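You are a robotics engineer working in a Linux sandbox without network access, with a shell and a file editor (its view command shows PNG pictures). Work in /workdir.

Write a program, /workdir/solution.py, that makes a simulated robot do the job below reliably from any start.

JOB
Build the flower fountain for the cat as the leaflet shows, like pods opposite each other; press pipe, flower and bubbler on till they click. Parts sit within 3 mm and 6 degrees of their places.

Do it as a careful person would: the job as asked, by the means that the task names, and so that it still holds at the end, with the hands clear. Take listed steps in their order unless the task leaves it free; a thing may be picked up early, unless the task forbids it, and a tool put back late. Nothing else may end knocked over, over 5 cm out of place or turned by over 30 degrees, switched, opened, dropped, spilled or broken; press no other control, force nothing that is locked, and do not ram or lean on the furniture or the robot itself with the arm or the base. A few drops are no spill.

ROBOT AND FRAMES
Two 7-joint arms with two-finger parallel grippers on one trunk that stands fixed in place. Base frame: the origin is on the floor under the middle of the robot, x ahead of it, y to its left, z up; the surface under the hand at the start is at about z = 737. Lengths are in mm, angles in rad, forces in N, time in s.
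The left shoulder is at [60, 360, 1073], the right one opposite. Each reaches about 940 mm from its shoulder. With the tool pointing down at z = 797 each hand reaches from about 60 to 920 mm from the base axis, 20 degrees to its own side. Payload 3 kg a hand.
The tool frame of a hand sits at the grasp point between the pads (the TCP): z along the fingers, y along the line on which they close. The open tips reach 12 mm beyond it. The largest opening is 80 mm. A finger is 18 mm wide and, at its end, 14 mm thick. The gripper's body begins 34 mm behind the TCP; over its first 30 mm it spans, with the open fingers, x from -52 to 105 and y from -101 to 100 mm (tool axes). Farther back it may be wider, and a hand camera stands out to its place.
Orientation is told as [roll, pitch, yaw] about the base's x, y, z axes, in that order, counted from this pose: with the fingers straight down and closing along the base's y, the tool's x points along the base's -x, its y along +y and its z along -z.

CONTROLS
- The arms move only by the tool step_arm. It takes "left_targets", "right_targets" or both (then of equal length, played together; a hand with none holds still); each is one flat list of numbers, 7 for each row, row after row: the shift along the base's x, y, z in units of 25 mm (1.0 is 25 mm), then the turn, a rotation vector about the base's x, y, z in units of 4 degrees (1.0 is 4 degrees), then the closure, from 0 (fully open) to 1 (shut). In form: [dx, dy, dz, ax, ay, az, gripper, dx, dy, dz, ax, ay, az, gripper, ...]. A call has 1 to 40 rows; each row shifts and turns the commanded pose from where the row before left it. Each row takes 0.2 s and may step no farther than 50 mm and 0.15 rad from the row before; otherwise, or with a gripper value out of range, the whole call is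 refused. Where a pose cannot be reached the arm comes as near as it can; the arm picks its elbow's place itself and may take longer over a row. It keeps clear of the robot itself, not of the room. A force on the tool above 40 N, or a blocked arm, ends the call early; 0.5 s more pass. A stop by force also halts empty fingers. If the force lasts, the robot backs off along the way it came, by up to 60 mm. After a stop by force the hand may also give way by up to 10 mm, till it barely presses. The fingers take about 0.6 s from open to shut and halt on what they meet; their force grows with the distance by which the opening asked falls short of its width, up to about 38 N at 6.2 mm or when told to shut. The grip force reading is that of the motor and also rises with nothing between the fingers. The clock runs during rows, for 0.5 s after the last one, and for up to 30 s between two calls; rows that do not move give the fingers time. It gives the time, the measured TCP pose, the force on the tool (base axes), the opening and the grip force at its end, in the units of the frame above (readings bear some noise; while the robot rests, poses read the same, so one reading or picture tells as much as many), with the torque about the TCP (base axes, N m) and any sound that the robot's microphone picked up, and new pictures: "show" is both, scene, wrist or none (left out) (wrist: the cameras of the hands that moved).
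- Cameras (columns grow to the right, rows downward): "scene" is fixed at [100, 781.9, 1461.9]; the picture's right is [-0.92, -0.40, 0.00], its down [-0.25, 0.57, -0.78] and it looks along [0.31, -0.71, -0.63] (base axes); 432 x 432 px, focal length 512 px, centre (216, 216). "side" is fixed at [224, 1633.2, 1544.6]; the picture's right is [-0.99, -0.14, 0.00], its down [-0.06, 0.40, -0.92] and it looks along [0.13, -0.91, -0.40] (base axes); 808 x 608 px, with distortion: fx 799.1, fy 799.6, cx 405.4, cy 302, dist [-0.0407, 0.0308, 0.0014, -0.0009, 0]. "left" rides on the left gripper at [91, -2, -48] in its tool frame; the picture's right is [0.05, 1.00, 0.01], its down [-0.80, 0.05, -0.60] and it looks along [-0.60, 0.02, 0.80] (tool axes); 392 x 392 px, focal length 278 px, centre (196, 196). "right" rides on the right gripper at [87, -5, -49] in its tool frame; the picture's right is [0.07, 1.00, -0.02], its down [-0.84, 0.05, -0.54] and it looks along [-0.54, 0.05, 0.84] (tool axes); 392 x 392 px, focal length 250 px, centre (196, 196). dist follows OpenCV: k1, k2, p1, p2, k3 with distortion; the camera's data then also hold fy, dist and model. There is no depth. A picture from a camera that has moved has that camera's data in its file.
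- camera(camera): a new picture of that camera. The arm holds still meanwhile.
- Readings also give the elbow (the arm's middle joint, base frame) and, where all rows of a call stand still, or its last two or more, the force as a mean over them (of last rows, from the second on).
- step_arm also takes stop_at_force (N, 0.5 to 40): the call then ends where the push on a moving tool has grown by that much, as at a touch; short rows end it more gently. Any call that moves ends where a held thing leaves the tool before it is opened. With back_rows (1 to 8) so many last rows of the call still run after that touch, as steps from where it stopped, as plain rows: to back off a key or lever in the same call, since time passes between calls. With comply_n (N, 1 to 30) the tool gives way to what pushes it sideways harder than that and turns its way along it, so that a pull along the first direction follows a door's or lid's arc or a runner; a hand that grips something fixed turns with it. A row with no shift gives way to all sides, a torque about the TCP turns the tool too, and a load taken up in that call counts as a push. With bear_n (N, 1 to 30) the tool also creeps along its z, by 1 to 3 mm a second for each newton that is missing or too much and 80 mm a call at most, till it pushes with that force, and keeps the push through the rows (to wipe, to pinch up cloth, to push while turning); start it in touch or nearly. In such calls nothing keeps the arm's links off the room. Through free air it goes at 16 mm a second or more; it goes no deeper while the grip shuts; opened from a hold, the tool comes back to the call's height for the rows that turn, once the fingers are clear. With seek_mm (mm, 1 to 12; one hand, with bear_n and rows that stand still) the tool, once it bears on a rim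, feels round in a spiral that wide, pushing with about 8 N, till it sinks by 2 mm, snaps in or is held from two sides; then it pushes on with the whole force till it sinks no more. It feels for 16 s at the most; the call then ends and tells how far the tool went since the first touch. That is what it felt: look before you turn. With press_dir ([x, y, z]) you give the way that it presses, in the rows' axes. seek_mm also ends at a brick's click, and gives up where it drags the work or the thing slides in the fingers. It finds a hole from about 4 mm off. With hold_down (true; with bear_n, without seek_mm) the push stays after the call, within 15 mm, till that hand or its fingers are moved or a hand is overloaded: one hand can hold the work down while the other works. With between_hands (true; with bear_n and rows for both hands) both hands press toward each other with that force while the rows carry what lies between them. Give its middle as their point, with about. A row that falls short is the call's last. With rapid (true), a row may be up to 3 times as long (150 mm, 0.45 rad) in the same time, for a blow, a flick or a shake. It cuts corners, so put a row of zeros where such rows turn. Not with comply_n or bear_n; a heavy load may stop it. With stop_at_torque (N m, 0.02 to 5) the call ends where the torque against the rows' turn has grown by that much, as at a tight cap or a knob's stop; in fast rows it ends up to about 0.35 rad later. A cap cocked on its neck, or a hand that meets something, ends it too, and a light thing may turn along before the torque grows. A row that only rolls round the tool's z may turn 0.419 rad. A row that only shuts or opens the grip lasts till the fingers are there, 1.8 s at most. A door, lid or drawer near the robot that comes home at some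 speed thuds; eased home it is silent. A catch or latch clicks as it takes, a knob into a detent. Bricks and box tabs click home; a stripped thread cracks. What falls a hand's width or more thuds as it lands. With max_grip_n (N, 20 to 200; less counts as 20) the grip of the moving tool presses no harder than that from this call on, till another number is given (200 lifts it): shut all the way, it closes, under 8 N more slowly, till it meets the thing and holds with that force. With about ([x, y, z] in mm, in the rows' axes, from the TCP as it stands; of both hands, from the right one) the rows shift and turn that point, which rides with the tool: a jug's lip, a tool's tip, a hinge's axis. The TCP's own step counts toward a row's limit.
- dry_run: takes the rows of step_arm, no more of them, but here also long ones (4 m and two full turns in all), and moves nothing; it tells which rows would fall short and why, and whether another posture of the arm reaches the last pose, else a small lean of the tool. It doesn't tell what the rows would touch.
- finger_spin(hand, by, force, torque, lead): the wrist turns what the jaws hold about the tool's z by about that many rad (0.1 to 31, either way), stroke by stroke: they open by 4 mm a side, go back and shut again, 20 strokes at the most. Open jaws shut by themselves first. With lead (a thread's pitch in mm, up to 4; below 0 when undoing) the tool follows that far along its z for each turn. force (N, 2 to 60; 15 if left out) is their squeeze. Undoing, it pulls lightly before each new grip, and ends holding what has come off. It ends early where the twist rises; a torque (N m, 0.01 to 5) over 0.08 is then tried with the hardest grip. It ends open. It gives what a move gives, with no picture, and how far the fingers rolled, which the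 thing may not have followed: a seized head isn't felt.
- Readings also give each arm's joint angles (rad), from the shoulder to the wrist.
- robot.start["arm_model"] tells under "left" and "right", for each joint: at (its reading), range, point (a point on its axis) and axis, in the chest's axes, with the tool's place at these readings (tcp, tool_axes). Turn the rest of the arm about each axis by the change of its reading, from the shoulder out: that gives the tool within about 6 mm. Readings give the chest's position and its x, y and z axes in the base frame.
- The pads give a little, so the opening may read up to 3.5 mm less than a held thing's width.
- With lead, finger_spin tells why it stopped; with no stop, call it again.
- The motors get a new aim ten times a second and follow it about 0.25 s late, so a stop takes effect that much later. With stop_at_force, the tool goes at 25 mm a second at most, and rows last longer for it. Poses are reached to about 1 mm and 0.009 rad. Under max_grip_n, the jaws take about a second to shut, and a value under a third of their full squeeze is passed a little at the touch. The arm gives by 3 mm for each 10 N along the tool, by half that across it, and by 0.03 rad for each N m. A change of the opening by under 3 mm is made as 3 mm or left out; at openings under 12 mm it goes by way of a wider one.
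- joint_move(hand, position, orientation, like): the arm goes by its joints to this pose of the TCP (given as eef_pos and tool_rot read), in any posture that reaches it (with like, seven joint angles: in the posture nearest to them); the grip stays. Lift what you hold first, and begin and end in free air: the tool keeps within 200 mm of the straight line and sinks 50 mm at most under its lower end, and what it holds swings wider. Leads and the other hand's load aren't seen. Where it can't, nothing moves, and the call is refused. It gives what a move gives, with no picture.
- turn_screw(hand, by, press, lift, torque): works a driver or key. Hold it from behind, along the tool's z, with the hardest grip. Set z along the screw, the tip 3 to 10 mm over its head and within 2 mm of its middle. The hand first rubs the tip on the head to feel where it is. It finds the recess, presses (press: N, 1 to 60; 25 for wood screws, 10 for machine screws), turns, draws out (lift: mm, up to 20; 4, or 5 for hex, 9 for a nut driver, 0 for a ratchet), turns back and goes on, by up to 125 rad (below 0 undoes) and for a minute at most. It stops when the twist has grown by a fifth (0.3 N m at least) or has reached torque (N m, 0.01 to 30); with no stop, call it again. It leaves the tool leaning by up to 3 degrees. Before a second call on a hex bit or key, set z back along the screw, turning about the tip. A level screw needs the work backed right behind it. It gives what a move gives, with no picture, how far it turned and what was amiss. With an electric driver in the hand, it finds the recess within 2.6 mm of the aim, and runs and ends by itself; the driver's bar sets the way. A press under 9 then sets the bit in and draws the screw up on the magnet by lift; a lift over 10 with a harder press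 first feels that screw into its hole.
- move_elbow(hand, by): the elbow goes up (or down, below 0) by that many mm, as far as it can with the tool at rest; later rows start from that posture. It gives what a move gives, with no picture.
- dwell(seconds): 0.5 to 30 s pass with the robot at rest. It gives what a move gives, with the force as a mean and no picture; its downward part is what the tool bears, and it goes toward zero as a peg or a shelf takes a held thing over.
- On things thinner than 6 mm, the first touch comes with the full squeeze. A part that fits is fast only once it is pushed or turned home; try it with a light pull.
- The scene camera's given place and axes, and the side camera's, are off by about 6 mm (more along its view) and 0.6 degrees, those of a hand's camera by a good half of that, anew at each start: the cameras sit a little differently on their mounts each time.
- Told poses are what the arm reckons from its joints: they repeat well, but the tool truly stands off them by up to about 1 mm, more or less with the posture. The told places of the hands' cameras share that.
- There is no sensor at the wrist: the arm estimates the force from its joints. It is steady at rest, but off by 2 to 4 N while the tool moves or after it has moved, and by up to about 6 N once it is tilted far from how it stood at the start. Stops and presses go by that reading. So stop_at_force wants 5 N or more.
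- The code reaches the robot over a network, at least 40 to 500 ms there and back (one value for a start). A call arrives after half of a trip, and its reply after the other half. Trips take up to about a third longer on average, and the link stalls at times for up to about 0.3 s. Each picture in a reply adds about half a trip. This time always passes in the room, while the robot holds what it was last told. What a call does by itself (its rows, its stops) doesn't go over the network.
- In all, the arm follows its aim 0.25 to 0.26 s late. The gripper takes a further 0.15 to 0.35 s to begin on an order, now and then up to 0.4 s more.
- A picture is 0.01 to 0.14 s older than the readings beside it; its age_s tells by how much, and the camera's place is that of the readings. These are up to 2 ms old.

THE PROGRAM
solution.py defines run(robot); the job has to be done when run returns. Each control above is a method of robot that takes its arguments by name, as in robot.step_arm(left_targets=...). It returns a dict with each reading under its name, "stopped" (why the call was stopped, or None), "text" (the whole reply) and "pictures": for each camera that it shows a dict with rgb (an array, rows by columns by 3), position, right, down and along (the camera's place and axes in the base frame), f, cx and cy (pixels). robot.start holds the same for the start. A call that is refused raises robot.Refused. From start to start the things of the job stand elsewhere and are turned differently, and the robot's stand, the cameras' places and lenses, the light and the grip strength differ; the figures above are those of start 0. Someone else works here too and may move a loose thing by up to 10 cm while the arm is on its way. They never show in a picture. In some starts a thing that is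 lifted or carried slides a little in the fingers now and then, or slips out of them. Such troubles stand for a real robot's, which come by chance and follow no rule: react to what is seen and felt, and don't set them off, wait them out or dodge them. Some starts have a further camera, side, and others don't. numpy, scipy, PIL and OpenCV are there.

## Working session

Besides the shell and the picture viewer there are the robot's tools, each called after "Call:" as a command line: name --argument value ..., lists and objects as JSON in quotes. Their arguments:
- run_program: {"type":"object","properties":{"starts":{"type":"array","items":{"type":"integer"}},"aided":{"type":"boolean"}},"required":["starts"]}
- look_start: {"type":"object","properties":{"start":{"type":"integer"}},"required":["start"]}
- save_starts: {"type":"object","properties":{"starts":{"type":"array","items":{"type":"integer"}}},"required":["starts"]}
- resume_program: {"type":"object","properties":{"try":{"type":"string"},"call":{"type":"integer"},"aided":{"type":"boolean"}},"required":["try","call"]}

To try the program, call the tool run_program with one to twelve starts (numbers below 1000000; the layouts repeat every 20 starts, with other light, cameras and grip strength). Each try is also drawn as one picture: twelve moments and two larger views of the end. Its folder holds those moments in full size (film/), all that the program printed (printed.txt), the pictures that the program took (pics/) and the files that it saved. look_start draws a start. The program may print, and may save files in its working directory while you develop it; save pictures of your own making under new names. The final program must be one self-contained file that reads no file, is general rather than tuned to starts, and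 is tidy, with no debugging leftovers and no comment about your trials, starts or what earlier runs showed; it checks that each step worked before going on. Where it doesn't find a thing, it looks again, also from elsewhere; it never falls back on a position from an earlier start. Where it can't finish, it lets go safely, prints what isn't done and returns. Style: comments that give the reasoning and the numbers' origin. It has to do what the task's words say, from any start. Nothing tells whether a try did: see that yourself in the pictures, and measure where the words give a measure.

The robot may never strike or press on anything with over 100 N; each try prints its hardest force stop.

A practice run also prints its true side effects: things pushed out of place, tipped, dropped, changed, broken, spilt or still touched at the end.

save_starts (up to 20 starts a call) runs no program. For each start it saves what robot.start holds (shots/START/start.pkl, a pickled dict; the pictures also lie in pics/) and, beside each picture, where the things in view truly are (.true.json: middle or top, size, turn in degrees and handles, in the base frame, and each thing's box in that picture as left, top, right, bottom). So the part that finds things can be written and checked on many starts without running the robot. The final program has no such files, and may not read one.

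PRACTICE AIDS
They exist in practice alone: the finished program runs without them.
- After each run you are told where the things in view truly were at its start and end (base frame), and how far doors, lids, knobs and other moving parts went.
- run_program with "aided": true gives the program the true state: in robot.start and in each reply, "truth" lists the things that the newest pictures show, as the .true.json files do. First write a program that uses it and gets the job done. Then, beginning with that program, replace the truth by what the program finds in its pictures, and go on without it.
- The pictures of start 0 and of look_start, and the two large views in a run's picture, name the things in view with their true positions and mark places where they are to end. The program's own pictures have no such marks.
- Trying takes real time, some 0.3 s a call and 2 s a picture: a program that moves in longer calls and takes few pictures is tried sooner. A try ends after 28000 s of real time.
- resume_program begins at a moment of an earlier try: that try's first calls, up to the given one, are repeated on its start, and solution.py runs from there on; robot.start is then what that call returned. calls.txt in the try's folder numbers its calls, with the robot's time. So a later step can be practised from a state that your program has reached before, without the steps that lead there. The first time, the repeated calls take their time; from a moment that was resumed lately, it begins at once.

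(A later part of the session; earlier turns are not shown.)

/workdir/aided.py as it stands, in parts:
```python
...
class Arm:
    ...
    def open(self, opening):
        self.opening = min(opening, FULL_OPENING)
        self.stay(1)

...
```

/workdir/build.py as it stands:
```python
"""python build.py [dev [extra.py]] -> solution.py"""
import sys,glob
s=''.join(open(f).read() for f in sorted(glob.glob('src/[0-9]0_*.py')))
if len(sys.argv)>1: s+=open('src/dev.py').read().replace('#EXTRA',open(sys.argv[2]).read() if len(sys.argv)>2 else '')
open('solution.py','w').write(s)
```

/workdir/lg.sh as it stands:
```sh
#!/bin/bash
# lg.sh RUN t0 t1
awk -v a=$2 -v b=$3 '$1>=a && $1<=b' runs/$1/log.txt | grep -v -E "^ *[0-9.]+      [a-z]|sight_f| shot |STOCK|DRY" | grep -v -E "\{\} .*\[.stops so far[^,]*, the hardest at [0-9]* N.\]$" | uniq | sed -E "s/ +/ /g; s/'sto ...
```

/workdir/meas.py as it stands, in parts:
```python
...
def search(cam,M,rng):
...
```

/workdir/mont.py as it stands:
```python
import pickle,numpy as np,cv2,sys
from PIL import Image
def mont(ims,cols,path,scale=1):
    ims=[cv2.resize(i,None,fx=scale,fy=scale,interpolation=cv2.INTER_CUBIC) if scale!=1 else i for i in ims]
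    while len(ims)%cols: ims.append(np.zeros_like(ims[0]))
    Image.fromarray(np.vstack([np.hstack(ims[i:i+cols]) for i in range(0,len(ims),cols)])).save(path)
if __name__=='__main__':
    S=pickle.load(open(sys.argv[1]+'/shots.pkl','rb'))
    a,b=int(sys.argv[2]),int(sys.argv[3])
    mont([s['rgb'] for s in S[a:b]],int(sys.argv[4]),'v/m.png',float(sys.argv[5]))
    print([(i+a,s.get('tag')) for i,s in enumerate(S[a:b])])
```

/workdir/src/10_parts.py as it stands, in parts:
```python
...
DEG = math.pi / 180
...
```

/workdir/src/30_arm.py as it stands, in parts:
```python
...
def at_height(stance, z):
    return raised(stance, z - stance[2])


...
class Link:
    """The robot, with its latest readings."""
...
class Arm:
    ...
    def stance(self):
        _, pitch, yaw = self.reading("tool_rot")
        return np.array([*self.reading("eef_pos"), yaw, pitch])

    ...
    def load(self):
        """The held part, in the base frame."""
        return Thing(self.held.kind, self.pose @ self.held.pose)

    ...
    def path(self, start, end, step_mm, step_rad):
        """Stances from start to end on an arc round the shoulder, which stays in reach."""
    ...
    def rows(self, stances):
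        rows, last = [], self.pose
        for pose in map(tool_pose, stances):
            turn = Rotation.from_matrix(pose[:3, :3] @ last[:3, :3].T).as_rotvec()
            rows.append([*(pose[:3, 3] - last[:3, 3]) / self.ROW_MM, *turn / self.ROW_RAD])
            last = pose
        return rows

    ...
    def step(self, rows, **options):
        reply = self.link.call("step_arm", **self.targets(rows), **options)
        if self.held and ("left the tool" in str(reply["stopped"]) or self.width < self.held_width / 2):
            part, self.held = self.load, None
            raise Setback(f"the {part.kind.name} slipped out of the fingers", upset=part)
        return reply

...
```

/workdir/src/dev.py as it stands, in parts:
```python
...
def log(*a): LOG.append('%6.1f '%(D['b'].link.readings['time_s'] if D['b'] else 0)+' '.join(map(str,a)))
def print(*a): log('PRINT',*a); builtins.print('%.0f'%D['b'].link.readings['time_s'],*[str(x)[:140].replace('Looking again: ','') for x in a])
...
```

Call:
run_program --starts '[160,162,166,167,168,169,170,171]' --aided true

```text
start 160: the program ran to its end; ended at 1416 s after 737 calls; force stops 0; side effects: none; picture: runs/025_start160/film.png
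truly, at the start (base frame, mm): fountain pump middle [569.0, 82.0, 769.0], turned -14.0 degrees; pump foam block middle [385.0, 265.0, 762.0], turned 128.0 degrees; pump foam block middle [577.0, -257.0, 762.0], turned -4.0 degrees; filter carrier middle [665.0, -385.0, 765.0], turned 170.0 degrees; charcoal pod middle [448.0, 143.0, 759.0], turned 103.0 degrees; resin pod middle [392.0, -147.0, 759.0], turned 72.0 degrees; charcoal pod middle [519.0, -245.0, 759.0], turned 61.0 degrees; resin pod middle [368.0, 13.0, 759.0], turned 113.0 degrees; drinking dish middle [648.0, 243.0, 763.0], turned 75.0 degrees; leaf collar middle [380.0, 94.0, 757.0], turned -15.0 degrees; riser pipe middle [501.0, -427.0, 804.0], turned -88.0 degrees; flower spout middle [388.0, -421.0, 759.0], turned -15.0 degrees; spout bubbler middle [453.0, 432.0, 759.0], turned 175.0 degrees; fountain basin middle [536.0, -100.0, 774.0], turned -52.0 degrees; fountain leaflet middle [839.0, -81.0, 881.0], turned -101.0 degrees
truly, at the end (base frame, mm): fountain pump middle [536.0, -100.0, 775.0], turned -52.0 degrees; pump foam block middle [513.0, -71.0, 768.0], turned 127.0 degrees; pump foam block middle [559.0, -129.0, 768.0], turned -54.0 degrees; filter carrier middle [536.0, -101.0, 810.0], turned -142.0 degrees; charcoal pod middle [542.0, -53.0, 814.0], turned 81.0 degrees; resin pod middle [584.0, -107.0, 814.0], turned 49.0 degrees; charcoal pod middle [530.0, -149.0, 814.0], turned -156.0 degrees; resin pod middle [488.0, -95.0, 814.0], turned 99.0 degrees; drinking dish middle [536.0, -100.0, 835.0], turned 53.0 degrees; leaf collar middle [539.0, -101.0, 859.0], turned -16.0 degrees; riser pipe middle [536.0, -100.0, 832.0], turned -53.0 degrees; flower spout middle [536.0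, -100.0, 881.0], turned 39.0 degrees; spout bubbler middle [536.0, -100.0, 895.0], turned -11.0 degrees
404 DROP pipe z50.
589 the filter carrier slipped out of the fingers.
1214 DROP bubbler z50.
1416 The fountain is built.

start 162: the program ran to its end; ended at 1253 s after 716 calls; force stops 0; side effects: none; picture: runs/025_start162/film.png
truly, at the start (base frame, mm): fountain pump middle [382.0, -206.0, 762.0], turned -160.0 degrees; pump foam block middle [378.0, 111.0, 755.0], turned 176.0 degrees; pump foam block middle [727.0, -135.0, 755.0], turned -38.0 degrees; filter carrier middle [618.0, 94.0, 758.0], turned -32.0 degrees; charcoal pod middle [411.0, 244.0, 752.0], turned -88.0 degrees; resin pod middle [481.0, 87.0, 752.0], turned 168.0 degrees; charcoal pod middle [502.0, -544.0, 752.0], turned 100.0 degrees; resin pod middle [383.0, -123.0, 752.0], turned -156.0 degrees; drinking dish middle [568.0, -359.0, 756.0], turned -82.0 degrees; leaf collar middle [397.0, -423.0, 749.0], turned 91.0 degrees; riser pipe middle [523.0, -480.0, 797.0], turned -96.0 degrees; flower spout middle [544.0, 287.0, 752.0], turned -99.0 degrees; spout bubbler middle [449.0, -136.0, 752.0], turned 85.0 degrees; fountain basin middle [584.0, -110.0, 767.0], turned -90.0 degrees
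truly, at the end (base frame, mm): fountain pump middle [583.0, -111.0, 768.0], turned -90.0 degrees; pump foam block middle [584.0, -147.0, 761.0], turned 90.0 degrees; pump foam block middle [584.0, -74.0, 761.0], turned 90.0 degrees; filter carrier middle [583.0, -112.0, 803.0], turned -90.0 degrees; charcoal pod middle [548.0, -78.0, 807.0], turned -118.0 degrees; resin pod middle [616.0, -78.0, 807.0], turned 153.0 degrees; charcoal pod middle [616.0, -146.0, 807.0], turned 145.0 degrees; resin pod middle [549.0, -145.0, 807.0], turned -156.0 degrees; drinking dish middle [583.0, -111.0, 828.0], turned -60.0 degrees; leaf collar middle [582.0, -109.0, 851.0], turned 125.0 degrees; riser pipe middle [583.0, -111.0, 825.0], turned -51.0 degrees; flower spout middle [583.0, -111.0, 874.0], turned -124.0 degrees; spout bubbler middle [583.0, -111.0, 888.0], turned 71.0 degrees
392 DROP pipe z49.
998 DROP bubbler z129.
1253 The fountain is built.

start 166: the program ran to its end; ended at 1175 s after 723 calls; force stops 0; side effects: none; picture: runs/025_start166/film.png
truly, at the start (base frame, mm): fountain pump middle [332.0, 424.0, 752.0], turned 148.0 degrees; pump foam block middle [471.0, 110.0, 745.0], turned -153.0 degrees; pump foam block middle [399.0, 610.0, 745.0], turned -34.0 degrees; filter carrier middle [669.0, -2.0, 748.0], turned 112.0 degrees; charcoal pod middle [452.0, 29.0, 742.0], turned 90.0 degrees; resin pod middle [529.0, -39.0, 742.0], turned 25.0 degrees; charcoal pod middle [395.0, 205.0, 742.0], turned 105.0 degrees; resin pod middle [570.0, -167.0, 742.0], turned -100.0 degrees; drinking dish middle [549.0, 529.0, 746.0], turned 120.0 degrees; leaf collar middle [368.0, 293.0, 739.0], turned -63.0 degrees; riser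 pipe middle [660.0, -126.0, 787.0], turned -84.0 degrees; flower spout middle [468.0, 349.0, 742.0], turned 123.0 degrees; spout bubbler middle [463.0, -143.0, 742.0], turned -6.0 degrees; fountain basin middle [564.0, 200.0, 757.0], turned -43.0 degrees
truly, at the end (base frame, mm): fountain pump middle [564.0, 201.0, 758.0], turned 137.0 degrees; pump foam block middle [590.0, 175.0, 751.0], turned 136.0 degrees; pump foam block middle [537.0, 226.0, 751.0], turned -44.0 degrees; filter carrier middle [565.0, 201.0, 793.0], turned 136.0 degrees; charcoal pod middle [564.0, 248.0, 797.0], turned 136.0 degrees; resin pod middle [613.0, 202.0, 797.0], turned 84.0 degrees; charcoal pod middle [566.0, 154.0, 797.0], turned 61.0 degrees; resin pod middle [517.0, 200.0, 797.0], turned -83.0 degrees; drinking dish middle [564.0, 201.0, 818.0], turned 76.0 degrees; leaf collar middle [565.0, 198.0, 841.0], turned -79.0 degrees; riser pipe middle [564.0, 201.0, 815.0], turned -62.0 degrees; flower spout middle [564.0, 201.0, 864.0], turned 91.0 degrees; spout bubbler middle [564.0, 201.0, 878.0], turned -116.0 degrees
330 DROP pipe z50.
595 the resin pod is not where it was.
938 DROP bubbler z50.
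1174 The fountain is built.

start 167: the program ran to its end; ended at 1275 s after 690 calls; force stops 0; side effects: none; picture: runs/025_start167/film.png
truly, at the start (base frame, mm): fountain pump middle [335.0, 188.0, 764.0], turned -72.0 degrees; pump foam block middle [312.0, 534.0, 757.0], turned 16.0 degrees; pump foam block middle [390.0, -7.0, 757.0], turned -45.0 degrees; filter carrier middle [558.0, 372.0, 760.0], turned 44.0 degrees; charcoal pod middle [746.0, -129.0, 754.0], turned -116.0 degrees; resin pod middle [351.0, 30.0, 754.0], turned -97.0 degrees; charcoal pod middle [401.0, -188.0, 754.0], turned -27.0 degrees; resin pod middle [385.0, 267.0, 754.0], turned 106.0 degrees; drinking dish middle [592.0, -109.0, 758.0], turned -83.0 degrees; leaf collar middle [433.0, 556.0, 751.0], turned -25.0 degrees; riser pipe middle [599.0, -262.0, 799.0], turned -82.0 degrees; flower spout middle [621.0, 209.0, 754.0], turned 26.0 degrees; spout bubbler middle [346.0, 325.0, 754.0], turned -42.0 degrees; fountain leaflet middle [837.0, 170.0, 876.0], turned -72.0 degrees; fountain basin middle [513.0, 116.0, 769.0], turned -124.0 degrees
truly, at the end (base frame, mm): fountain pump middle [513.0, 116.0, 770.0], turned -124.0 degrees; pump foam block middle [493.0, 86.0, 763.0], turned -124.0 degrees; pump foam block middle [534.0, 146.0, 763.0], turned 56.0 degrees; filter carrier middle [513.0, 116.0, 805.0], turned 57.0 degrees; charcoal pod middle [503.0, 162.0, 809.0], turned -69.0 degrees; resin pod middle [466.0, 106.0, 809.0], turned -70.0 degrees; charcoal pod middle [523.0, 68.0, 809.0], turned -1.0 degrees; resin pod middle [560.0, 125.0, 809.0], turned 114.0 degrees; drinking dish middle [513.0, 115.0, 830.0], turned -62.0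 degrees; leaf collar middle [514.0, 113.0, 853.0], turned -87.0 degrees; riser pipe middle [513.0, 116.0, 827.0], turned 173.0 degrees; flower spout middle [513.0, 116.0, 876.0], turned -1.0 degrees; spout bubbler middle [513.0, 116.0, 890.0], turned -114.0 degrees
343 DROP pipe z50.
1171 DROP bubbler z50.
1275 The fountain is built.

start 168: the program ran to its end; ended at 2196 s after 1446 calls; force stops 0; side effects: none; picture: runs/025_start168/film.png
truly, at the start (base frame, mm): fountain pump middle [524.0, 55.0, 752.0], turned -173.0 degrees; pump foam block middle [548.0, 11.0, 745.0], turned 128.0 degrees; pump foam block middle [443.0, 125.0, 745.0], turned -70.0 degrees; filter carrier middle [752.0, -181.0, 748.0], turned -92.0 degrees; charcoal pod middle [494.0, 175.0, 742.0], turned 126.0 degrees; resin pod middle [516.0, 362.0, 742.0], turned 145.0 degrees; charcoal pod middle [701.0, 240.0, 742.0], turned -92.0 degrees; resin pod middle [902.0, -272.0, 742.0], turned -26.0 degrees; drinking dish middle [518.0, 498.0, 746.0], turned -87.0 degrees; leaf collar middle [594.0, -139.0, 740.0], turned 21.0 degrees; riser pipe middle [739.0, -307.0, 787.0], turned -92.0 degrees; flower spout middle [604.0, 287.0, 742.0], turned -61.0 degrees; spout bubbler middle [529.0, -69.0, 742.0], turned -67.0 degrees; fountain basin middle [726.0, 70.0, 757.0], turned -40.0 degrees
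truly, at the end (base frame, mm): fountain pump middle [726.0, 70.0, 758.0], turned 139.0 degrees; pump foam block middle [754.0, 46.0, 751.0], turned 139.0 degrees; pump foam block middle [698.0, 94.0, 751.0], turned -41.0 degrees; filter carrier middle [726.0, 70.0, 793.0], turned 139.0 degrees; charcoal pod middle [723.0, 119.0, 797.0], turned 139.0 degrees; resin pod middle [774.0, 75.0, 797.0], turned 104.0 degrees; charcoal pod middle [730.0, 23.0, 797.0], turned -118.0 degrees; resin pod middle [679.0, 67.0, 797.0], turned -25.0 degrees; drinking dish middle [728.0, 69.0, 818.0], turned -131.0 degrees; leaf collar middle [729.0, 71.0, 842.0], turned 32.0 degrees; riser pipe middle [727.0, 70.0, 816.0], turned 24.0 degrees; flower spout middle [727.0, 69.0, 865.0], turned -87.0 degrees; spout bubbler middle [193.0, -36.0, 56.0], turned 77.0 degrees
238 the foam block slipped out of the fingers.
404 DROP pipe z50.
1340 DROP bubbler z50.
1426 the bubbler slipped out of the fingers.
1583 the bubbler slipped out of the fingers.
1675 the bubbler slipped out of the fingers.
1733 no bubbler is to be seen.
1790 no bubbler is to be seen.
1846 no bubbler is to be seen.
1903 no bubbler is to be seen.
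1959 no bubbler is to be seen.
2017 no bubbler is to be seen.
2074 no bubbler is to be seen.
2130 no bubbler is to be seen.
2187 no bubbler is to be seen.
2196 Not built in: bubbler

start 169: the program ran to its end; ended at 1239 s after 750 calls; force stops 0; side effects: none; picture: runs/025_start169/film.png
truly, at the start (base frame, mm): fountain pump middle [520.0, -13.0, 770.0], turned -87.0 degrees; pump foam block middle [622.0, 235.0, 763.0], turned -10.0 degrees; pump foam block middle [679.0, 292.0, 763.0], turned 169.0 degrees; filter carrier middle [797.0, 85.0, 766.0], turned 141.0 degrees; charcoal pod middle [507.0, 112.0, 760.0], turned -40.0 degrees; resin pod middle [421.0, -280.0, 760.0], turned 103.0 degrees; charcoal pod middle [582.0, 25.0, 760.0], turned -22.0 degrees; resin pod middle [526.0, 245.0, 760.0], turned 134.0 degrees; drinking dish middle [576.0, -316.0, 764.0], turned 83.0 degrees; leaf collar middle [457.0, -39.0, 758.0], turned -64.0 degrees; riser pipe middle [537.0, -470.0, 805.0], turned -104.0 degrees; flower spout middle [383.0, -469.0, 760.0], turned 177.0 degrees; spout bubbler middle [499.0, -145.0, 760.0], turned -60.0 degrees; fountain basin middle [688.0, -94.0, 775.0], turned -67.0 degrees; fountain leaflet middle [946.0, -213.0, 882.0], turned -104.0 degrees
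truly, at the end (base frame, mm): fountain pump middle [688.0, -94.0, 776.0], turned -66.0 degrees; pump foam block middle [703.0, -127.0, 769.0], turned -67.0 degrees; pump foam block middle [672.0, -59.0, 769.0], turned 113.0 degrees; filter carrier middle [687.0, -94.0, 811.0], turned 113.0 degrees; charcoal pod middle [732.0, -112.0, 815.0], turned -77.0 degrees; resin pod middle [706.0, -49.0, 815.0], turned 126.0 degrees; charcoal pod middle [642.0, -75.0, 815.0], turned -133.0 degrees; resin pod middle [670.0, -139.0, 815.0], turned 112.0 degrees; drinking dish middle [688.0, -95.0, 836.0], turned 98.0 degrees; leaf collar middle [689.0, -96.0, 860.0], turned -63.0 degrees; riser pipe middle [688.0, -94.0, 833.0], turned -75.0 degrees; flower spout middle [688.0, -94.0, 882.0], turned -157.0 degrees; spout bubbler middle [688.0, -94.0, 896.0], turned -160.0 degrees
294 DROP pipe z50.
864 DROP bubbler z50.
1239 The fountain is built.

start 170: the program ran to its end; ended at 1153 s after 657 calls; force stops 0; side effects: none; picture: runs/025_start170/film.png
truly, at the start (base frame, mm): fountain pump middle [534.0, 2.0, 765.0], turned 127.0 degrees; pump foam block middle [442.0, 521.0, 758.0], turned -112.0 degrees; pump foam block middle [464.0, 236.0, 758.0], turned 19.0 degrees; filter carrier middle [716.0, -101.0, 761.0], turned 177.0 degrees; charcoal pod middle [610.0, -311.0, 755.0], turned -75.0 degrees; resin pod middle [535.0, 240.0, 755.0], turned 57.0 degrees; charcoal pod middle [490.0, 387.0, 755.0], turned 109.0 degrees; resin pod middle [595.0, 503.0, 755.0], turned 78.0 degrees; drinking dish middle [668.0, 342.0, 759.0], turned -89.0 degrees; leaf collar middle [549.0, -121.0, 752.0], turned 179.0 degrees; riser pipe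 middle [669.0, -248.0, 800.0], turned -85.0 degrees; flower spout middle [496.0, 159.0, 755.0], turned -19.0 degrees; spout bubbler middle [444.0, -122.0, 755.0], turned -6.0 degrees; fountain basin middle [627.0, 112.0, 770.0], turned -76.0 degrees; fountain leaflet middle [928.0, 193.0, 877.0], turned -97.0 degrees
truly, at the end (base frame, mm): fountain pump middle [627.0, 112.0, 771.0], turned 104.0 degrees; pump foam block middle [618.0, 147.0, 764.0], turned 104.0 degrees; pump foam block middle [636.0, 76.0, 764.0], turned -76.0 degrees; filter carrier middle [626.0, 112.0, 806.0], turned -166.0 degrees; charcoal pod middle [602.0, 71.0, 810.0], turned -76.0 degrees; resin pod middle [667.0, 86.0, 810.0], turned 40.0 degrees; charcoal pod middle [652.0, 152.0, 810.0], turned 93.0 degrees; resin pod middle [586.0, 136.0, 810.0], turned 31.0 degrees; drinking dish middle [627.0, 112.0, 831.0], turned -106.0 degrees; leaf collar middle [625.0, 111.0, 854.0], turned -148.0 degrees; riser pipe middle [627.0, 112.0, 828.0], turned -59.0 degrees; flower spout middle [627.0, 112.0, 877.0], turned -31.0 degrees; spout bubbler middle [627.0, 112.0, 891.0], turned 47.0 degrees
328 DROP pipe z50.
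986 DROP bubbler z50.
1153 The fountain is built.

start 171: the program ran to its end; ended at 1479 s after 768 calls; force stops 0; side effects: none; picture: runs/025_start171/film.png
truly, at the start (base frame, mm): fountain pump middle [438.0, -5.0, 752.0], turned -58.0 degrees; pump foam block middle [371.0, 140.0, 745.0], turned 171.0 degrees; pump foam block middle [450.0, 70.0, 745.0], turned 57.0 degrees; filter carrier middle [549.0, 294.0, 748.0], turned 12.0 degrees; charcoal pod middle [481.0, -258.0, 742.0], turned 129.0 degrees; resin pod middle [478.0, -183.0, 742.0], turned -20.0 degrees; charcoal pod middle [441.0, -409.0, 742.0], turned 10.0 degrees; resin pod middle [370.0, -16.0, 742.0], turned -88.0 degrees; drinking dish middle [643.0, -205.0, 746.0], turned -68.0 degrees; leaf collar middle [427.0, -119.0, 740.0], turned 18.0 degrees; riser pipe middle [598.0, -374.0, 787.0], turned -87.0 degrees; flower spout middle [361.0, 297.0, 742.0], turned -163.0 degrees; spout bubbler middle [384.0, 406.0, 742.0], turned 180.0 degrees; fountain basin middle [632.0, 23.0, 758.0], turned -103.0 degrees; fountain leaflet middle [915.0, 0.0, 864.0], turned -85.0 degrees
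truly, at the end (base frame, mm): fountain pump middle [632.0, 23.0, 758.0], turned -103.0 degrees; pump foam block middle [624.0, -13.0, 752.0], turned 77.0 degrees; pump foam block middle [640.0, 59.0, 752.0], turned 77.0 degrees; filter carrier middle [633.0, 23.0, 793.0], turned -13.0 degrees; charcoal pod middle [673.0, 49.0, 797.0], turned 147.0 degrees; resin pod middle [658.0, -17.0, 797.0], turned -3.0 degrees; charcoal pod middle [592.0, -3.0, 797.0], turned 58.0 degrees; resin pod middle [607.0, 63.0, 797.0], turned -101.0 degrees; drinking dish middle [633.0, 22.0, 818.0], turned -42.0 degrees; leaf collar middle [635.0, 24.0, 842.0], turned 41.0 degrees; riser pipe middle [632.0, 23.0, 816.0], turned 156.0 degrees; flower spout middle [632.0, 23.0, 865.0], turned 168.0 degrees; spout bubbler middle [632.0, 23.0, 879.0], turned -98.0 degrees
368 DROP pipe z50.
1144 DROP bubbler z51.
1479 The fountain is built.
```

```bash
cd /workdir && ./lg.sh 025_start168 1340 1700 | grep -v "sighted" | cut -c1-150; for r in runs/025*; do echo $r elbow $(grep -c ELBOW $r/log.txt) dry $(grep -c DRY $r/log.txt) maxj3 $(grep -o "J \[.*" $r/log.txt | tr -d '[],' | awk '{a=$4<0?-$4:$4; if(a>m)m=a} END{print m}') $(grep -E "PLAN (pipe|bubbler)|SUP examine (0|1)... (pipe|bubbler)" $r/log.txt | sed -E 's/.*PLAN (.).*cost ([0-9]*).*/[\1\2]/; s/.*tilt //' | tr '\n' ' '); done; grep ELBOW runs/025_start171/log.txt | head -12
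```

```text
1384.5 ELBOW right [0.284, 0.55, 0.23, 1.955, -0.19, 0.656, -1.389] [279.1, -276.0, 1300.0] 
1392.9 SUP examine 0.78 bubbler err [ 1.1 -0.5 -0.1] dyaw 0.0 tilt 90/90
1392.9 PLAN bubbler right cost 12.8 RELAY [586.2 -45.7 741.9] [-63.2 48. ]
1404.7 SUP pick_up 0.82 bubbler err [ 1.2 -0.6 -0.6] dyaw -0.0 tilt 90/90
1410.4 right {feel} [597.2, -54.6, 748.1]  w 30.4 
1411.6 right {'max_grip_n': 200} [597.0, -54.4, 747.9]  w 21.1 
1425.9 right {} [510.0, 32.1, 803.4]  w 0.0 ['stopped in row 10 (right hand): the held thing left the tool; 
1425.9 PRINT Looking again: the bubbler slipped out of the fingers.
1461.0 ELBOW right [-0.244, -0.211, -0.356, 2.487, -0.094, 0.853, -1.525] [61.9, -390.1, 1398.0] 
1476.6 SUP examine 0.77 bubbler err [0.4 0.5 0.2] dyaw 0.0 tilt 180/180
1476.6 PLAN bubbler right cost 30.3 RELAY [633.4 94.5 752.8] [165. 48.]
1498.5 SUP pick_up 0.73 bubbler err [0.8 0.1 0.5] dyaw 0.0 tilt 180/180
1504.4 right {feel} [623.7, 97.4, 748.2]  w 28.5 
1505.8 right {'max_grip_n': 200} [623.8, 97.4, 748.3]  w 19.5 
1525.3 right {feel} [511.2, 28.2, 754.9]  w 19.5 ['touch']
1546.1 SUP examine 0.82 bubbler err [0.8 0.8 0.2] dyaw -0.0 tilt 90/90
1546.1 PLAN bubbler left cost 5.8 RELAY [516. 18.6 742.2] [-60.8 -20. ]
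1560.2 SUP pick_up 0.74 bubbler err [0.6 0.7 0.5] dyaw 0.0 tilt 90/90
1565.2 left {feel} [509.8, 29.4, 749.8]  w 27.7 
1566.5 left {'max_grip_n': 200} [509.8, 29.5, 749.8]  w 19.7 
1582.7 left {feel} [510.1, 56.2, 772.1]  w 0.0 ['stopped in row 10 (left hand): the held thing left the tool; 
1582.7 PRINT Looking again: the bubbler slipped out of the fingers.
1609.9 ELBOW right [-0.061, -0.445, 0.574, 2.449, 0.257, 1.29, -0.051] [-11.1, -311.0, 1387.9] 
1633.7 SUP examine 0.76 bubbler err [ 0.8 0.1 -0. ] dyaw 0.0 tilt 180/180
1633.7 PLAN bubbler right cost 21.9 RELAY [501.8 158.1 752.6] [ 90. -20.]
1657.5 ELBOW right [0.518, 0.801, 0.34, 1.848, 0.059, 0.284, -0.901] [290.0, -197.0, 1236.9] 
1657.5 SUP pick_up 0.75 bubbler err [1. 0. 0.2] dyaw 0.0 tilt 180/180
1661.6 right {feel} [501.8, 157.3, 748.3]  w 28.2 
1663.0 right {'max_grip_n': 200} [501.9, 157.3, 748.4]  w 19.8 
1675.0 right {} [513.8, 43.7, 798.2]  w 0.0 ['stopped in row 14 (right hand): the held thing left the tool; 
1675.0 PRINT Looking again: the bubbler slipped out of the fingers.
1678.5 left {} [479.8, 430.2, 1060.6]  w 79.8 ['heard: thud']
runs/025_start160 elbow 20 dry 0 maxj3 0.963 [p0] 0/0 [p0] [b0] 90/90 [b7] 57/58 [b1]
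runs/025_start162 elbow 12 dry 0 maxj3 0.578 [p0] 0/0 [p0] [b1] 127/90 [b27] 90/90 [b5] 57/58 [b3]
runs/025_start166 elbow 12 dry 0 maxj3 0.677 [p0] 0/0 [p0] [b0] 90/90 [b5] 90/90 [b4] 57/58 [b1]
runs/025_start167 elbow 10 dry 0 maxj3 0.756 [p0] 90/90 [p11] 90/90 [p7] 0/0 [p0] [b1] 57/57 [b2]
runs/025_start168 elbow 13 dry 0 maxj3 0.661 [p1] 90/90 [p13] 90/90 [p5] 179/180 [p21] 90/90 [p6] 0/0 [p0] [b0] 90/90 [b12] 180/180 [b30] 90/90 [b5] 180/180 [b21]
runs/025_start169 elbow 12 dry 0 maxj3 0.606 [p0] 0/0 [p0] [b0] 90/90 [b4] 90/90 [b5] 90/90 [b6] 90/90 [b5] 57/58 [b1]
runs/025_start170 elbow 10 dry 0 maxj3 0.705 [p0] 0/0 [p0] [b0] 90/90 [b4] 57/58 [b1]
runs/025_start171 elbow 22 dry 0 maxj3 0.569 [p0] 99/99 [p10] 0/0 [p0] [b0] 180/180 [b19] 127/129 [b11] 90/90 [b5] 57/58 [b1]
  58.0   ELBOW left [0.496, 0.689, 0.29, 1.58, -0.735, 1.173, -0.901] [279.0, 215.0, 1266.9] 
  62.4   ELBOW left [0.258, 0.613, 0.311, 1.765, -0.25, 0.801, -1.347] [291.1, 272.8, 1285.9] 
  68.5   ELBOW left [0.49, 0.583, 0.047, 1.778, -0.033, 0.782, -2.978] [272.0, 241.9, 1291.1] 
  87.0   ELBOW left [1.658, 0.318, -2.274, 2.468, 0.305, 0.911, -1.831] [118.0, 307.2, 1390.1] 
 109.8   ELBOW right [0.23, 0.714, 0.435, 1.632, -0.37, 0.88, -1.278] [308.0, -266.1, 1263.0] 
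 116.0   ELBOW right [0.552, 0.653, 0.047, 1.655, -0.033, 0.84, -2.979] [276.8, -222.1, 1274.0] 
 140.6   ELBOW right [1.749, 0.276, -2.354, 2.478, 0.246, 0.876, -1.784] [111.9, -320.0, 1393.1] 
 149.0   ELBOW left [0.993, 0.813, -0.403, 1.529, 0.024, 0.979, -1.115] [240.9, 142.0, 1234.9] 
 154.8   ELBOW left [1.065, 0.637, -0.279, 1.834, 0.127, 0.99, -0.288] [202.0, 151.1, 1280.2] 
 198.6   ELBOW left [0.681, 0.62, -0.148, 1.758, 0.124, 0.775, 1.438] [262.2, 212.1, 1283.0] 
 215.8   ELBOW right [0.941, 1.084, -0.449, 1.019, 0.211, 1.335, -0.754] [274.0, -127.0, 1155.0] 
 221.3   ELBOW right [1.122, 0.813, -0.326, 1.548, 0.22, 1.122, -0.243] [207.0, -116.1, 1233.1] 
```

```bash
cd /workdir && cat > j3.py <<'E'
import sys,glob,re
for f in sorted(glob.glob(f'runs/{sys.argv[1]}*/log.txt')):
    o=[]
    for l in open(f):
        m=re.search(r'^ *([\d.]+) +shot \d+ (\w+) (\w+) .* J (\[.*\])',l)
        if m:
            j=eval(m[4])
            if abs(j[2])>1.2: o.append(f'{float(m[1]):.0f}{m[2][:3]}{m[3][0]}({j[0]:.1f},{j[1]:.1f},{j[2]:.1f})')
    print(f[5:17],len(o),' '.join(o[:9]))
E
python j3.py 025; python -c "
import pickle;s=pickle.load(open('shots/0/start.pkl','rb'));print(s['arm_model']['left']['range'])"; awk '$1>=62 && $1<=90' runs/025_start171/log.txt | cut -c1-150; grep -n "^[0-9]* 166[3-9]\|^[0-9]* 167[0-5]" runs/025_start168/calls.txt
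```

```text
025_start160 0 
025_start162 0 
025_start166 0 
025_start167 0 
025_start168 0 
025_start169 0 
025_start170 0 
025_start171 0 
[[-2.86234, 2.86234], [-1.72788, 1.72788], [-2.86234, 2.86234], [0.10472, 3.03687], [-2.86234, 2.86234], [-0.57596, 3.12414], [-3.64774, 2.07694]]
  62.4   ELBOW left [0.258, 0.613, 0.311, 1.765, -0.25, 0.801, -1.347] [291.1, 272.8, 1285.9] 
  62.4   shot 12 calibrate left [628.7  21.1 870.4] [-116.8    0. ] J [0.258, 0.613, 0.311]
  68.5   ELBOW left [0.49, 0.583, 0.047, 1.778, -0.033, 0.782, -2.978] [272.0, 241.9, 1291.1] 
  68.5   shot 13 calibrate left [628.   24.6 870. ] [157.7   0. ] J [0.49, 0.583, 0.047]
  71.8   shot 14 calibrate left [569.2  48.8 878.9] [157.7  34.2] J [0.948, 0.426, -0.436]
  87.0   ELBOW left [1.658, 0.318, -2.274, 2.468, 0.305, 0.911, -1.831] [118.0, 307.2, 1390.1] 
933:933 1663.0 s step_arm
934:934 1664.1 s step_arm
935:935 1664.9 s step_arm
936:936 1671.7 s dry_run
937:937 1675.0 s step_arm
938:938 1675.1 s dry_run
```

```bash
cd /workdir && cat > solution.py <<'E'
import numpy as np
def run(robot):
    def show(r,t='',h='right'):
        print(t,'%.1f'%r['time_s'],r[h+'_eef_pos'],r[h+'_tool_rot'],r[h+'_width'],r[h+'_grip_force'],r[h+'_joint angles'] if h=='left' else '',r.get('stopped'))
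    r=robot.start; show(r)
    for i in range(6):
        robot.camera(camera='right')
        r=robot.dwell(seconds=4); show(r)
    show(r,'','left')
    for like in ([1.658, 0.318, -2.274, 2.468, 0.305, 0.911, -1.831],[-0.6,-0.2,0,2.47,0,0.9,-1.8]):
        r=robot.joint_move(hand='left',position=r['left_eef_pos'],orientation=r['left_tool_rot'],like=like); show(r,'jm','left')
E
```

```text
(no output)
```

Call:
resume_program --try "025_start168" --call 935

```text
start 168: the program ran to its end; ended at 1701 s after 14 calls; force stops 0; side effects: cf heart is still touched; picture: runs/026_start168/film.png
truly, at the start (base frame, mm): fountain pump middle [524.0, 55.0, 752.0], turned -173.0 degrees; pump foam block middle [548.0, 11.0, 745.0], turned 128.0 degrees; pump foam block middle [443.0, 125.0, 745.0], turned -70.0 degrees; filter carrier middle [752.0, -181.0, 748.0], turned -92.0 degrees; charcoal pod middle [494.0, 175.0, 742.0], turned 126.0 degrees; resin pod middle [516.0, 362.0, 742.0], turned 145.0 degrees; charcoal pod middle [701.0, 240.0, 742.0], turned -92.0 degrees; resin pod middle [902.0, -272.0, 742.0], turned -26.0 degrees; drinking dish middle [518.0, 498.0, 746.0], turned -87.0 degrees; leaf collar middle [594.0, -139.0, 740.0], turned 21.0 degrees; riser pipe middle [739.0, -307.0, 787.0], turned -92.0 degrees; flower spout middle [604.0, 287.0, 742.0], turned -61.0 degrees; spout bubbler middle [529.0, -69.0, 742.0], turned -67.0 degrees; fountain basin middle [726.0, 70.0, 757.0], turned -40.0 degrees
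truly, at the end (base frame, mm): fountain pump middle [726.0, 70.0, 758.0], turned 139.0 degrees; pump foam block middle [754.0, 46.0, 751.0], turned 139.0 degrees; pump foam block middle [698.0, 94.0, 751.0], turned -41.0 degrees; filter carrier middle [726.0, 70.0, 793.0], turned 139.0 degrees; charcoal pod middle [723.0, 119.0, 797.0], turned 139.0 degrees; resin pod middle [774.0, 75.0, 797.0], turned 104.0 degrees; charcoal pod middle [730.0, 23.0, 797.0], turned -118.0 degrees; resin pod middle [679.0, 67.0, 797.0], turned -25.0 degrees; drinking dish middle [728.0, 69.0, 818.0], turned -131.0 degrees; leaf collar middle [729.0, 71.0, 842.0], turned 32.0 degrees; riser pipe middle [727.0, 70.0, 816.0], turned 24.0 degrees; flower spout middle [727.0, 69.0, 865.0], turned -87.0 degrees; spout bubbler middle [501.0, 158.0, 768.0], turned -14.0 degrees; fountain basin middle [726.0, 70.0, 757.0], turned -40.0 degrees; fountain leaflet middle [943.0, 49.0, 864.0], turned -79.0 degrees
 1664.9 [501.8, 157.4, 774.4] [0.004, -0.344, 1.576] 19.8 28.6  None
 1669.5 [501.9, 157.4, 774.1] [0.006, -0.344, 1.574] 19.8 27.8  None
 1674.2 [502.0, 157.3, 774.1] [0.006, -0.344, 1.574] 19.8 27.7  None
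 1678.8 [502.0, 157.3, 774.1] [0.006, -0.344, 1.574] 19.8 28.0  None
 1683.5 [502.0, 157.4, 774.1] [0.006, -0.344, 1.574] 19.8 28.2  None
 1688.1 [501.9, 157.4, 774.1] [0.006, -0.344, 1.574] 19.8 27.8  None
 1692.8 [502.0, 157.3, 774.1] [0.006, -0.344, 1.574] 19.8 28.2  None
 1692.8 [430.5, 613.4, 1001.9] [0.002, -0.003, -0.998] 79.8 0.0 [-0.014, -0.241, -0.581, 2.489, -0.169, 0.862, -1.47] None
jm 1696.4 [430.4, 612.7, 1001.5] [-0.002, -0.002, -0.997] 79.8 0.0 [1.593, 0.339, -2.204, 2.48, 0.351, 0.901, -1.861] None
jm 1700.9 [430.5, 612.4, 1001.5] [-0.007, -0.005, -0.996] 79.8 0.0 [-0.693, -0.201, 0.094, 2.487, 0.031, 0.862, -1.62] None
```

```bash
cd /workdir && python build.py && cat >> solution.py <<'E'
def run(robot):
    import pickle
    robot.start.setdefault('arm_model',{n:dict(point=[[60,360*s,0]],range=[[-3.6,2.07]]*7) for n,s in(('left',1),('right',-1))})
    link=Link(robot); arm=Arm(link,'right'); arm.opening=0; robot.dwell(seconds=6.5)
    a=arm.stance; up=at_height(a,798); b=np.array([513,30,798,60*DEG,24*DEG])
    S=[up]+(arm.path(up,b,12,0.06)+arm.path(b,up,28,0.14))*3
    for i in range(0,len(S),4):
        r=arm.step(arm.rows(S[i:i+4])); print(i,r['time_s'],arm.stance.round(2),arm.width,r['stopped']); robot.camera(camera='right')
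        if arm.width<5: break
E
```

```text
(no output)
```

Call:
resume_program --try "025_start168" --call 935

```text
start 168: the program ran to its end; ended at 1698 s after 37 calls; force stops 0; side effects: cf heart is still touched; picture: runs/027_start168/film.png
truly, at the start (base frame, mm): fountain pump middle [524.0, 55.0, 752.0], turned -173.0 degrees; pump foam block middle [548.0, 11.0, 745.0], turned 128.0 degrees; pump foam block middle [443.0, 125.0, 745.0], turned -70.0 degrees; filter carrier middle [752.0, -181.0, 748.0], turned -92.0 degrees; charcoal pod middle [494.0, 175.0, 742.0], turned 126.0 degrees; resin pod middle [516.0, 362.0, 742.0], turned 145.0 degrees; charcoal pod middle [701.0, 240.0, 742.0], turned -92.0 degrees; resin pod middle [902.0, -272.0, 742.0], turned -26.0 degrees; drinking dish middle [518.0, 498.0, 746.0], turned -87.0 degrees; leaf collar middle [594.0, -139.0, 740.0], turned 21.0 degrees; riser pipe middle [739.0, -307.0, 787.0], turned -92.0 degrees; flower spout middle [604.0, 287.0, 742.0], turned -61.0 degrees; spout bubbler middle [529.0, -69.0, 742.0], turned -67.0 degrees; fountain basin middle [726.0, 70.0, 757.0], turned -40.0 degrees
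truly, at the end (base frame, mm): filter carrier middle [726.0, 70.0, 793.0], turned 139.0 degrees; drinking dish middle [728.0, 69.0, 818.0], turned -131.0 degrees; leaf collar middle [729.0, 71.0, 842.0], turned 32.0 degrees; flower spout middle [727.0, 69.0, 865.0], turned -87.0 degrees; spout bubbler middle [501.0, 157.0, 792.0], turned -14.0 degrees; fountain basin middle [726.0, 70.0, 757.0], turned -40.0 degrees; fountain leaflet middle [943.0, 49.0, 864.0], turned -79.0 degrees
0 1673.3 [ 5.060e+02  1.328e+02  7.984e+02  1.480e+00 -2.000e-01] 19.8 None
4 1674.8 [ 5.106e+02  1.001e+02  7.976e+02  1.340e+00 -1.000e-02] 19.8 None
8 1676.2 [5.122e+02 6.960e+01 7.981e+02 1.210e+00 1.800e-01] 19.8 None
12 1677.6 [5.135e+02 3.830e+01 7.985e+02 1.090e+00 3.700e-01] 19.8 None
16 1679.2 [5.118e+02 8.230e+01 7.973e+02 1.270e+00 9.000e-02] 19.8 None
20 1680.6 [ 5.011e+02  1.587e+02  7.983e+02  1.580e+00 -3.400e-01] 19.8 None
24 1682.1 [ 5.075e+02  1.243e+02  7.980e+02  1.440e+00 -1.500e-01] 19.8 None
28 1683.5 [5.107e+02 9.320e+01 7.984e+02 1.310e+00 4.000e-02] 19.8 None
32 1685.1 [5.126e+02 6.150e+01 7.979e+02 1.180e+00 2.300e-01] 19.8 None
36 1686.6 [5.133e+02 2.930e+01 7.970e+02 1.050e+00 4.200e-01] 19.8 None
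40 1688.0 [ 5.110e+02  1.022e+02  7.980e+02  1.350e+00 -2.000e-02] 19.8 None
44 1689.6 [ 5.023e+02  1.499e+02  7.980e+02  1.540e+00 -3.000e-01] 19.8 None
48 1691.1 [ 5.085e+02  1.164e+02  7.984e+02  1.410e+00 -1.000e-01] 19.8 None
52 1692.5 [5.125e+02 8.450e+01 7.985e+02 1.280e+00 8.000e-02] 19.8 None
56 1694.0 [5.120e+02 5.430e+01 7.981e+02 1.150e+00 2.700e-01] 19.8 None
60 1695.4 [5.133e+02 4.700e+01 7.975e+02 1.120e+00 3.200e-01] 19.8 None
64 1696.8 [ 5.079e+02  1.210e+02  7.977e+02  1.430e+00 -1.300e-01] 19.8 None
68 1697.9 [ 5.020e+02  1.574e+02  7.987e+02  1.580e+00 -3.400e-01] 19.8 None
```

```bash
cd /workdir && cp solution.py /tmp/sol_exp.py && cat > solution.py <<'E'
def run(robot):
    print(robot.start['text'][:1500])
E
cat > a.py <<'E'
from mont import mont
import cv2,glob
F=sorted(glob.glob('runs/027_start168/pics/*right.png'))
mont([cv2.resize(cv2.imread(f)[100:300,110:310,::-1],None,fx=1.6,fy=1.6) for f in (F[1],F[5],F[-1])],3,'v/m.png')
E
python a.py
```

```text
(no output)
```

Call:
resume_program --try "025_start168" --call 937

```text
start 168: the program ran to its end; ended at 1676 s after 0 calls; force stops 0; side effects: cf heart is still touched; picture: runs/028_start168/film.png
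truly, at the start (base frame, mm): fountain pump middle [524.0, 55.0, 752.0], turned -173.0 degrees; pump foam block middle [548.0, 11.0, 745.0], turned 128.0 degrees; pump foam block middle [443.0, 125.0, 745.0], turned -70.0 degrees; filter carrier middle [752.0, -181.0, 748.0], turned -92.0 degrees; charcoal pod middle [494.0, 175.0, 742.0], turned 126.0 degrees; resin pod middle [516.0, 362.0, 742.0], turned 145.0 degrees; charcoal pod middle [701.0, 240.0, 742.0], turned -92.0 degrees; resin pod middle [902.0, -272.0, 742.0], turned -26.0 degrees; drinking dish middle [518.0, 498.0, 746.0], turned -87.0 degrees; leaf collar middle [594.0, -139.0, 740.0], turned 21.0 degrees; riser pipe middle [739.0, -307.0, 787.0], turned -92.0 degrees; flower spout middle [604.0, 287.0, 742.0], turned -61.0 degrees; spout bubbler middle [529.0, -69.0, 742.0], turned -67.0 degrees; fountain basin middle [726.0, 70.0, 757.0], turned -40.0 degrees
truly, at the end (base frame, mm): filter carrier middle [726.0, 70.0, 793.0], turned 139.0 degrees; drinking dish middle [728.0, 69.0, 818.0], turned -131.0 degrees; leaf collar middle [729.0, 71.0, 842.0], turned 32.0 degrees; flower spout middle [727.0, 69.0, 865.0], turned -87.0 degrees; spout bubbler middle [510.0, 30.0, 794.0], turned -101.0 degrees; fountain basin middle [726.0, 70.0, 757.0], turned -40.0 degrees; fountain leaflet middle [943.0, 49.0, 864.0], turned -79.0 degrees
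time_s: 1675.6
left_eef_pos: [430.5, 613.4, 1001.8]
left_tool_rot: [0.002, -0.003, -0.998]
left_contact_force: [-1.9, 2.0, 1.5]
left_ft_torque: [-0.06, -0.27, 0.06]
left_width: 79.8
left_grip_force: 0.0
left_joint angles: [-0.014, -0.241, -0.581, 2.489, -0.169, 0.862, -1.47]
left_elbow: [51.1, 404.9, 1396.1]
right_eef_pos: [514.0, 29.8, 799.3]
right_tool_rot: [0.002, 0.31, 0.001]
right_contact_force: [-0.8, -0.7, -2.0]
right_ft_torque: [-0.16, 0.0, -0.15]
right_width: 19.8
right_grip_force: 28.6
right_joint angles: [0.805, 0.677, -0.154, 1.798, 0.356, 0.953, 0.422]
right_elbow: [249.9, -180.0, 1268.1]
right joints allow a turn about the tool's z of: [1.92, -4.887]
chest position: [-0.2, -0.0, 1072.9]
chest axes: [[1.0, 0.0, 0.0], [0.0, 1.0, 0.0], [0.0, 0.0, 1.0]]
```

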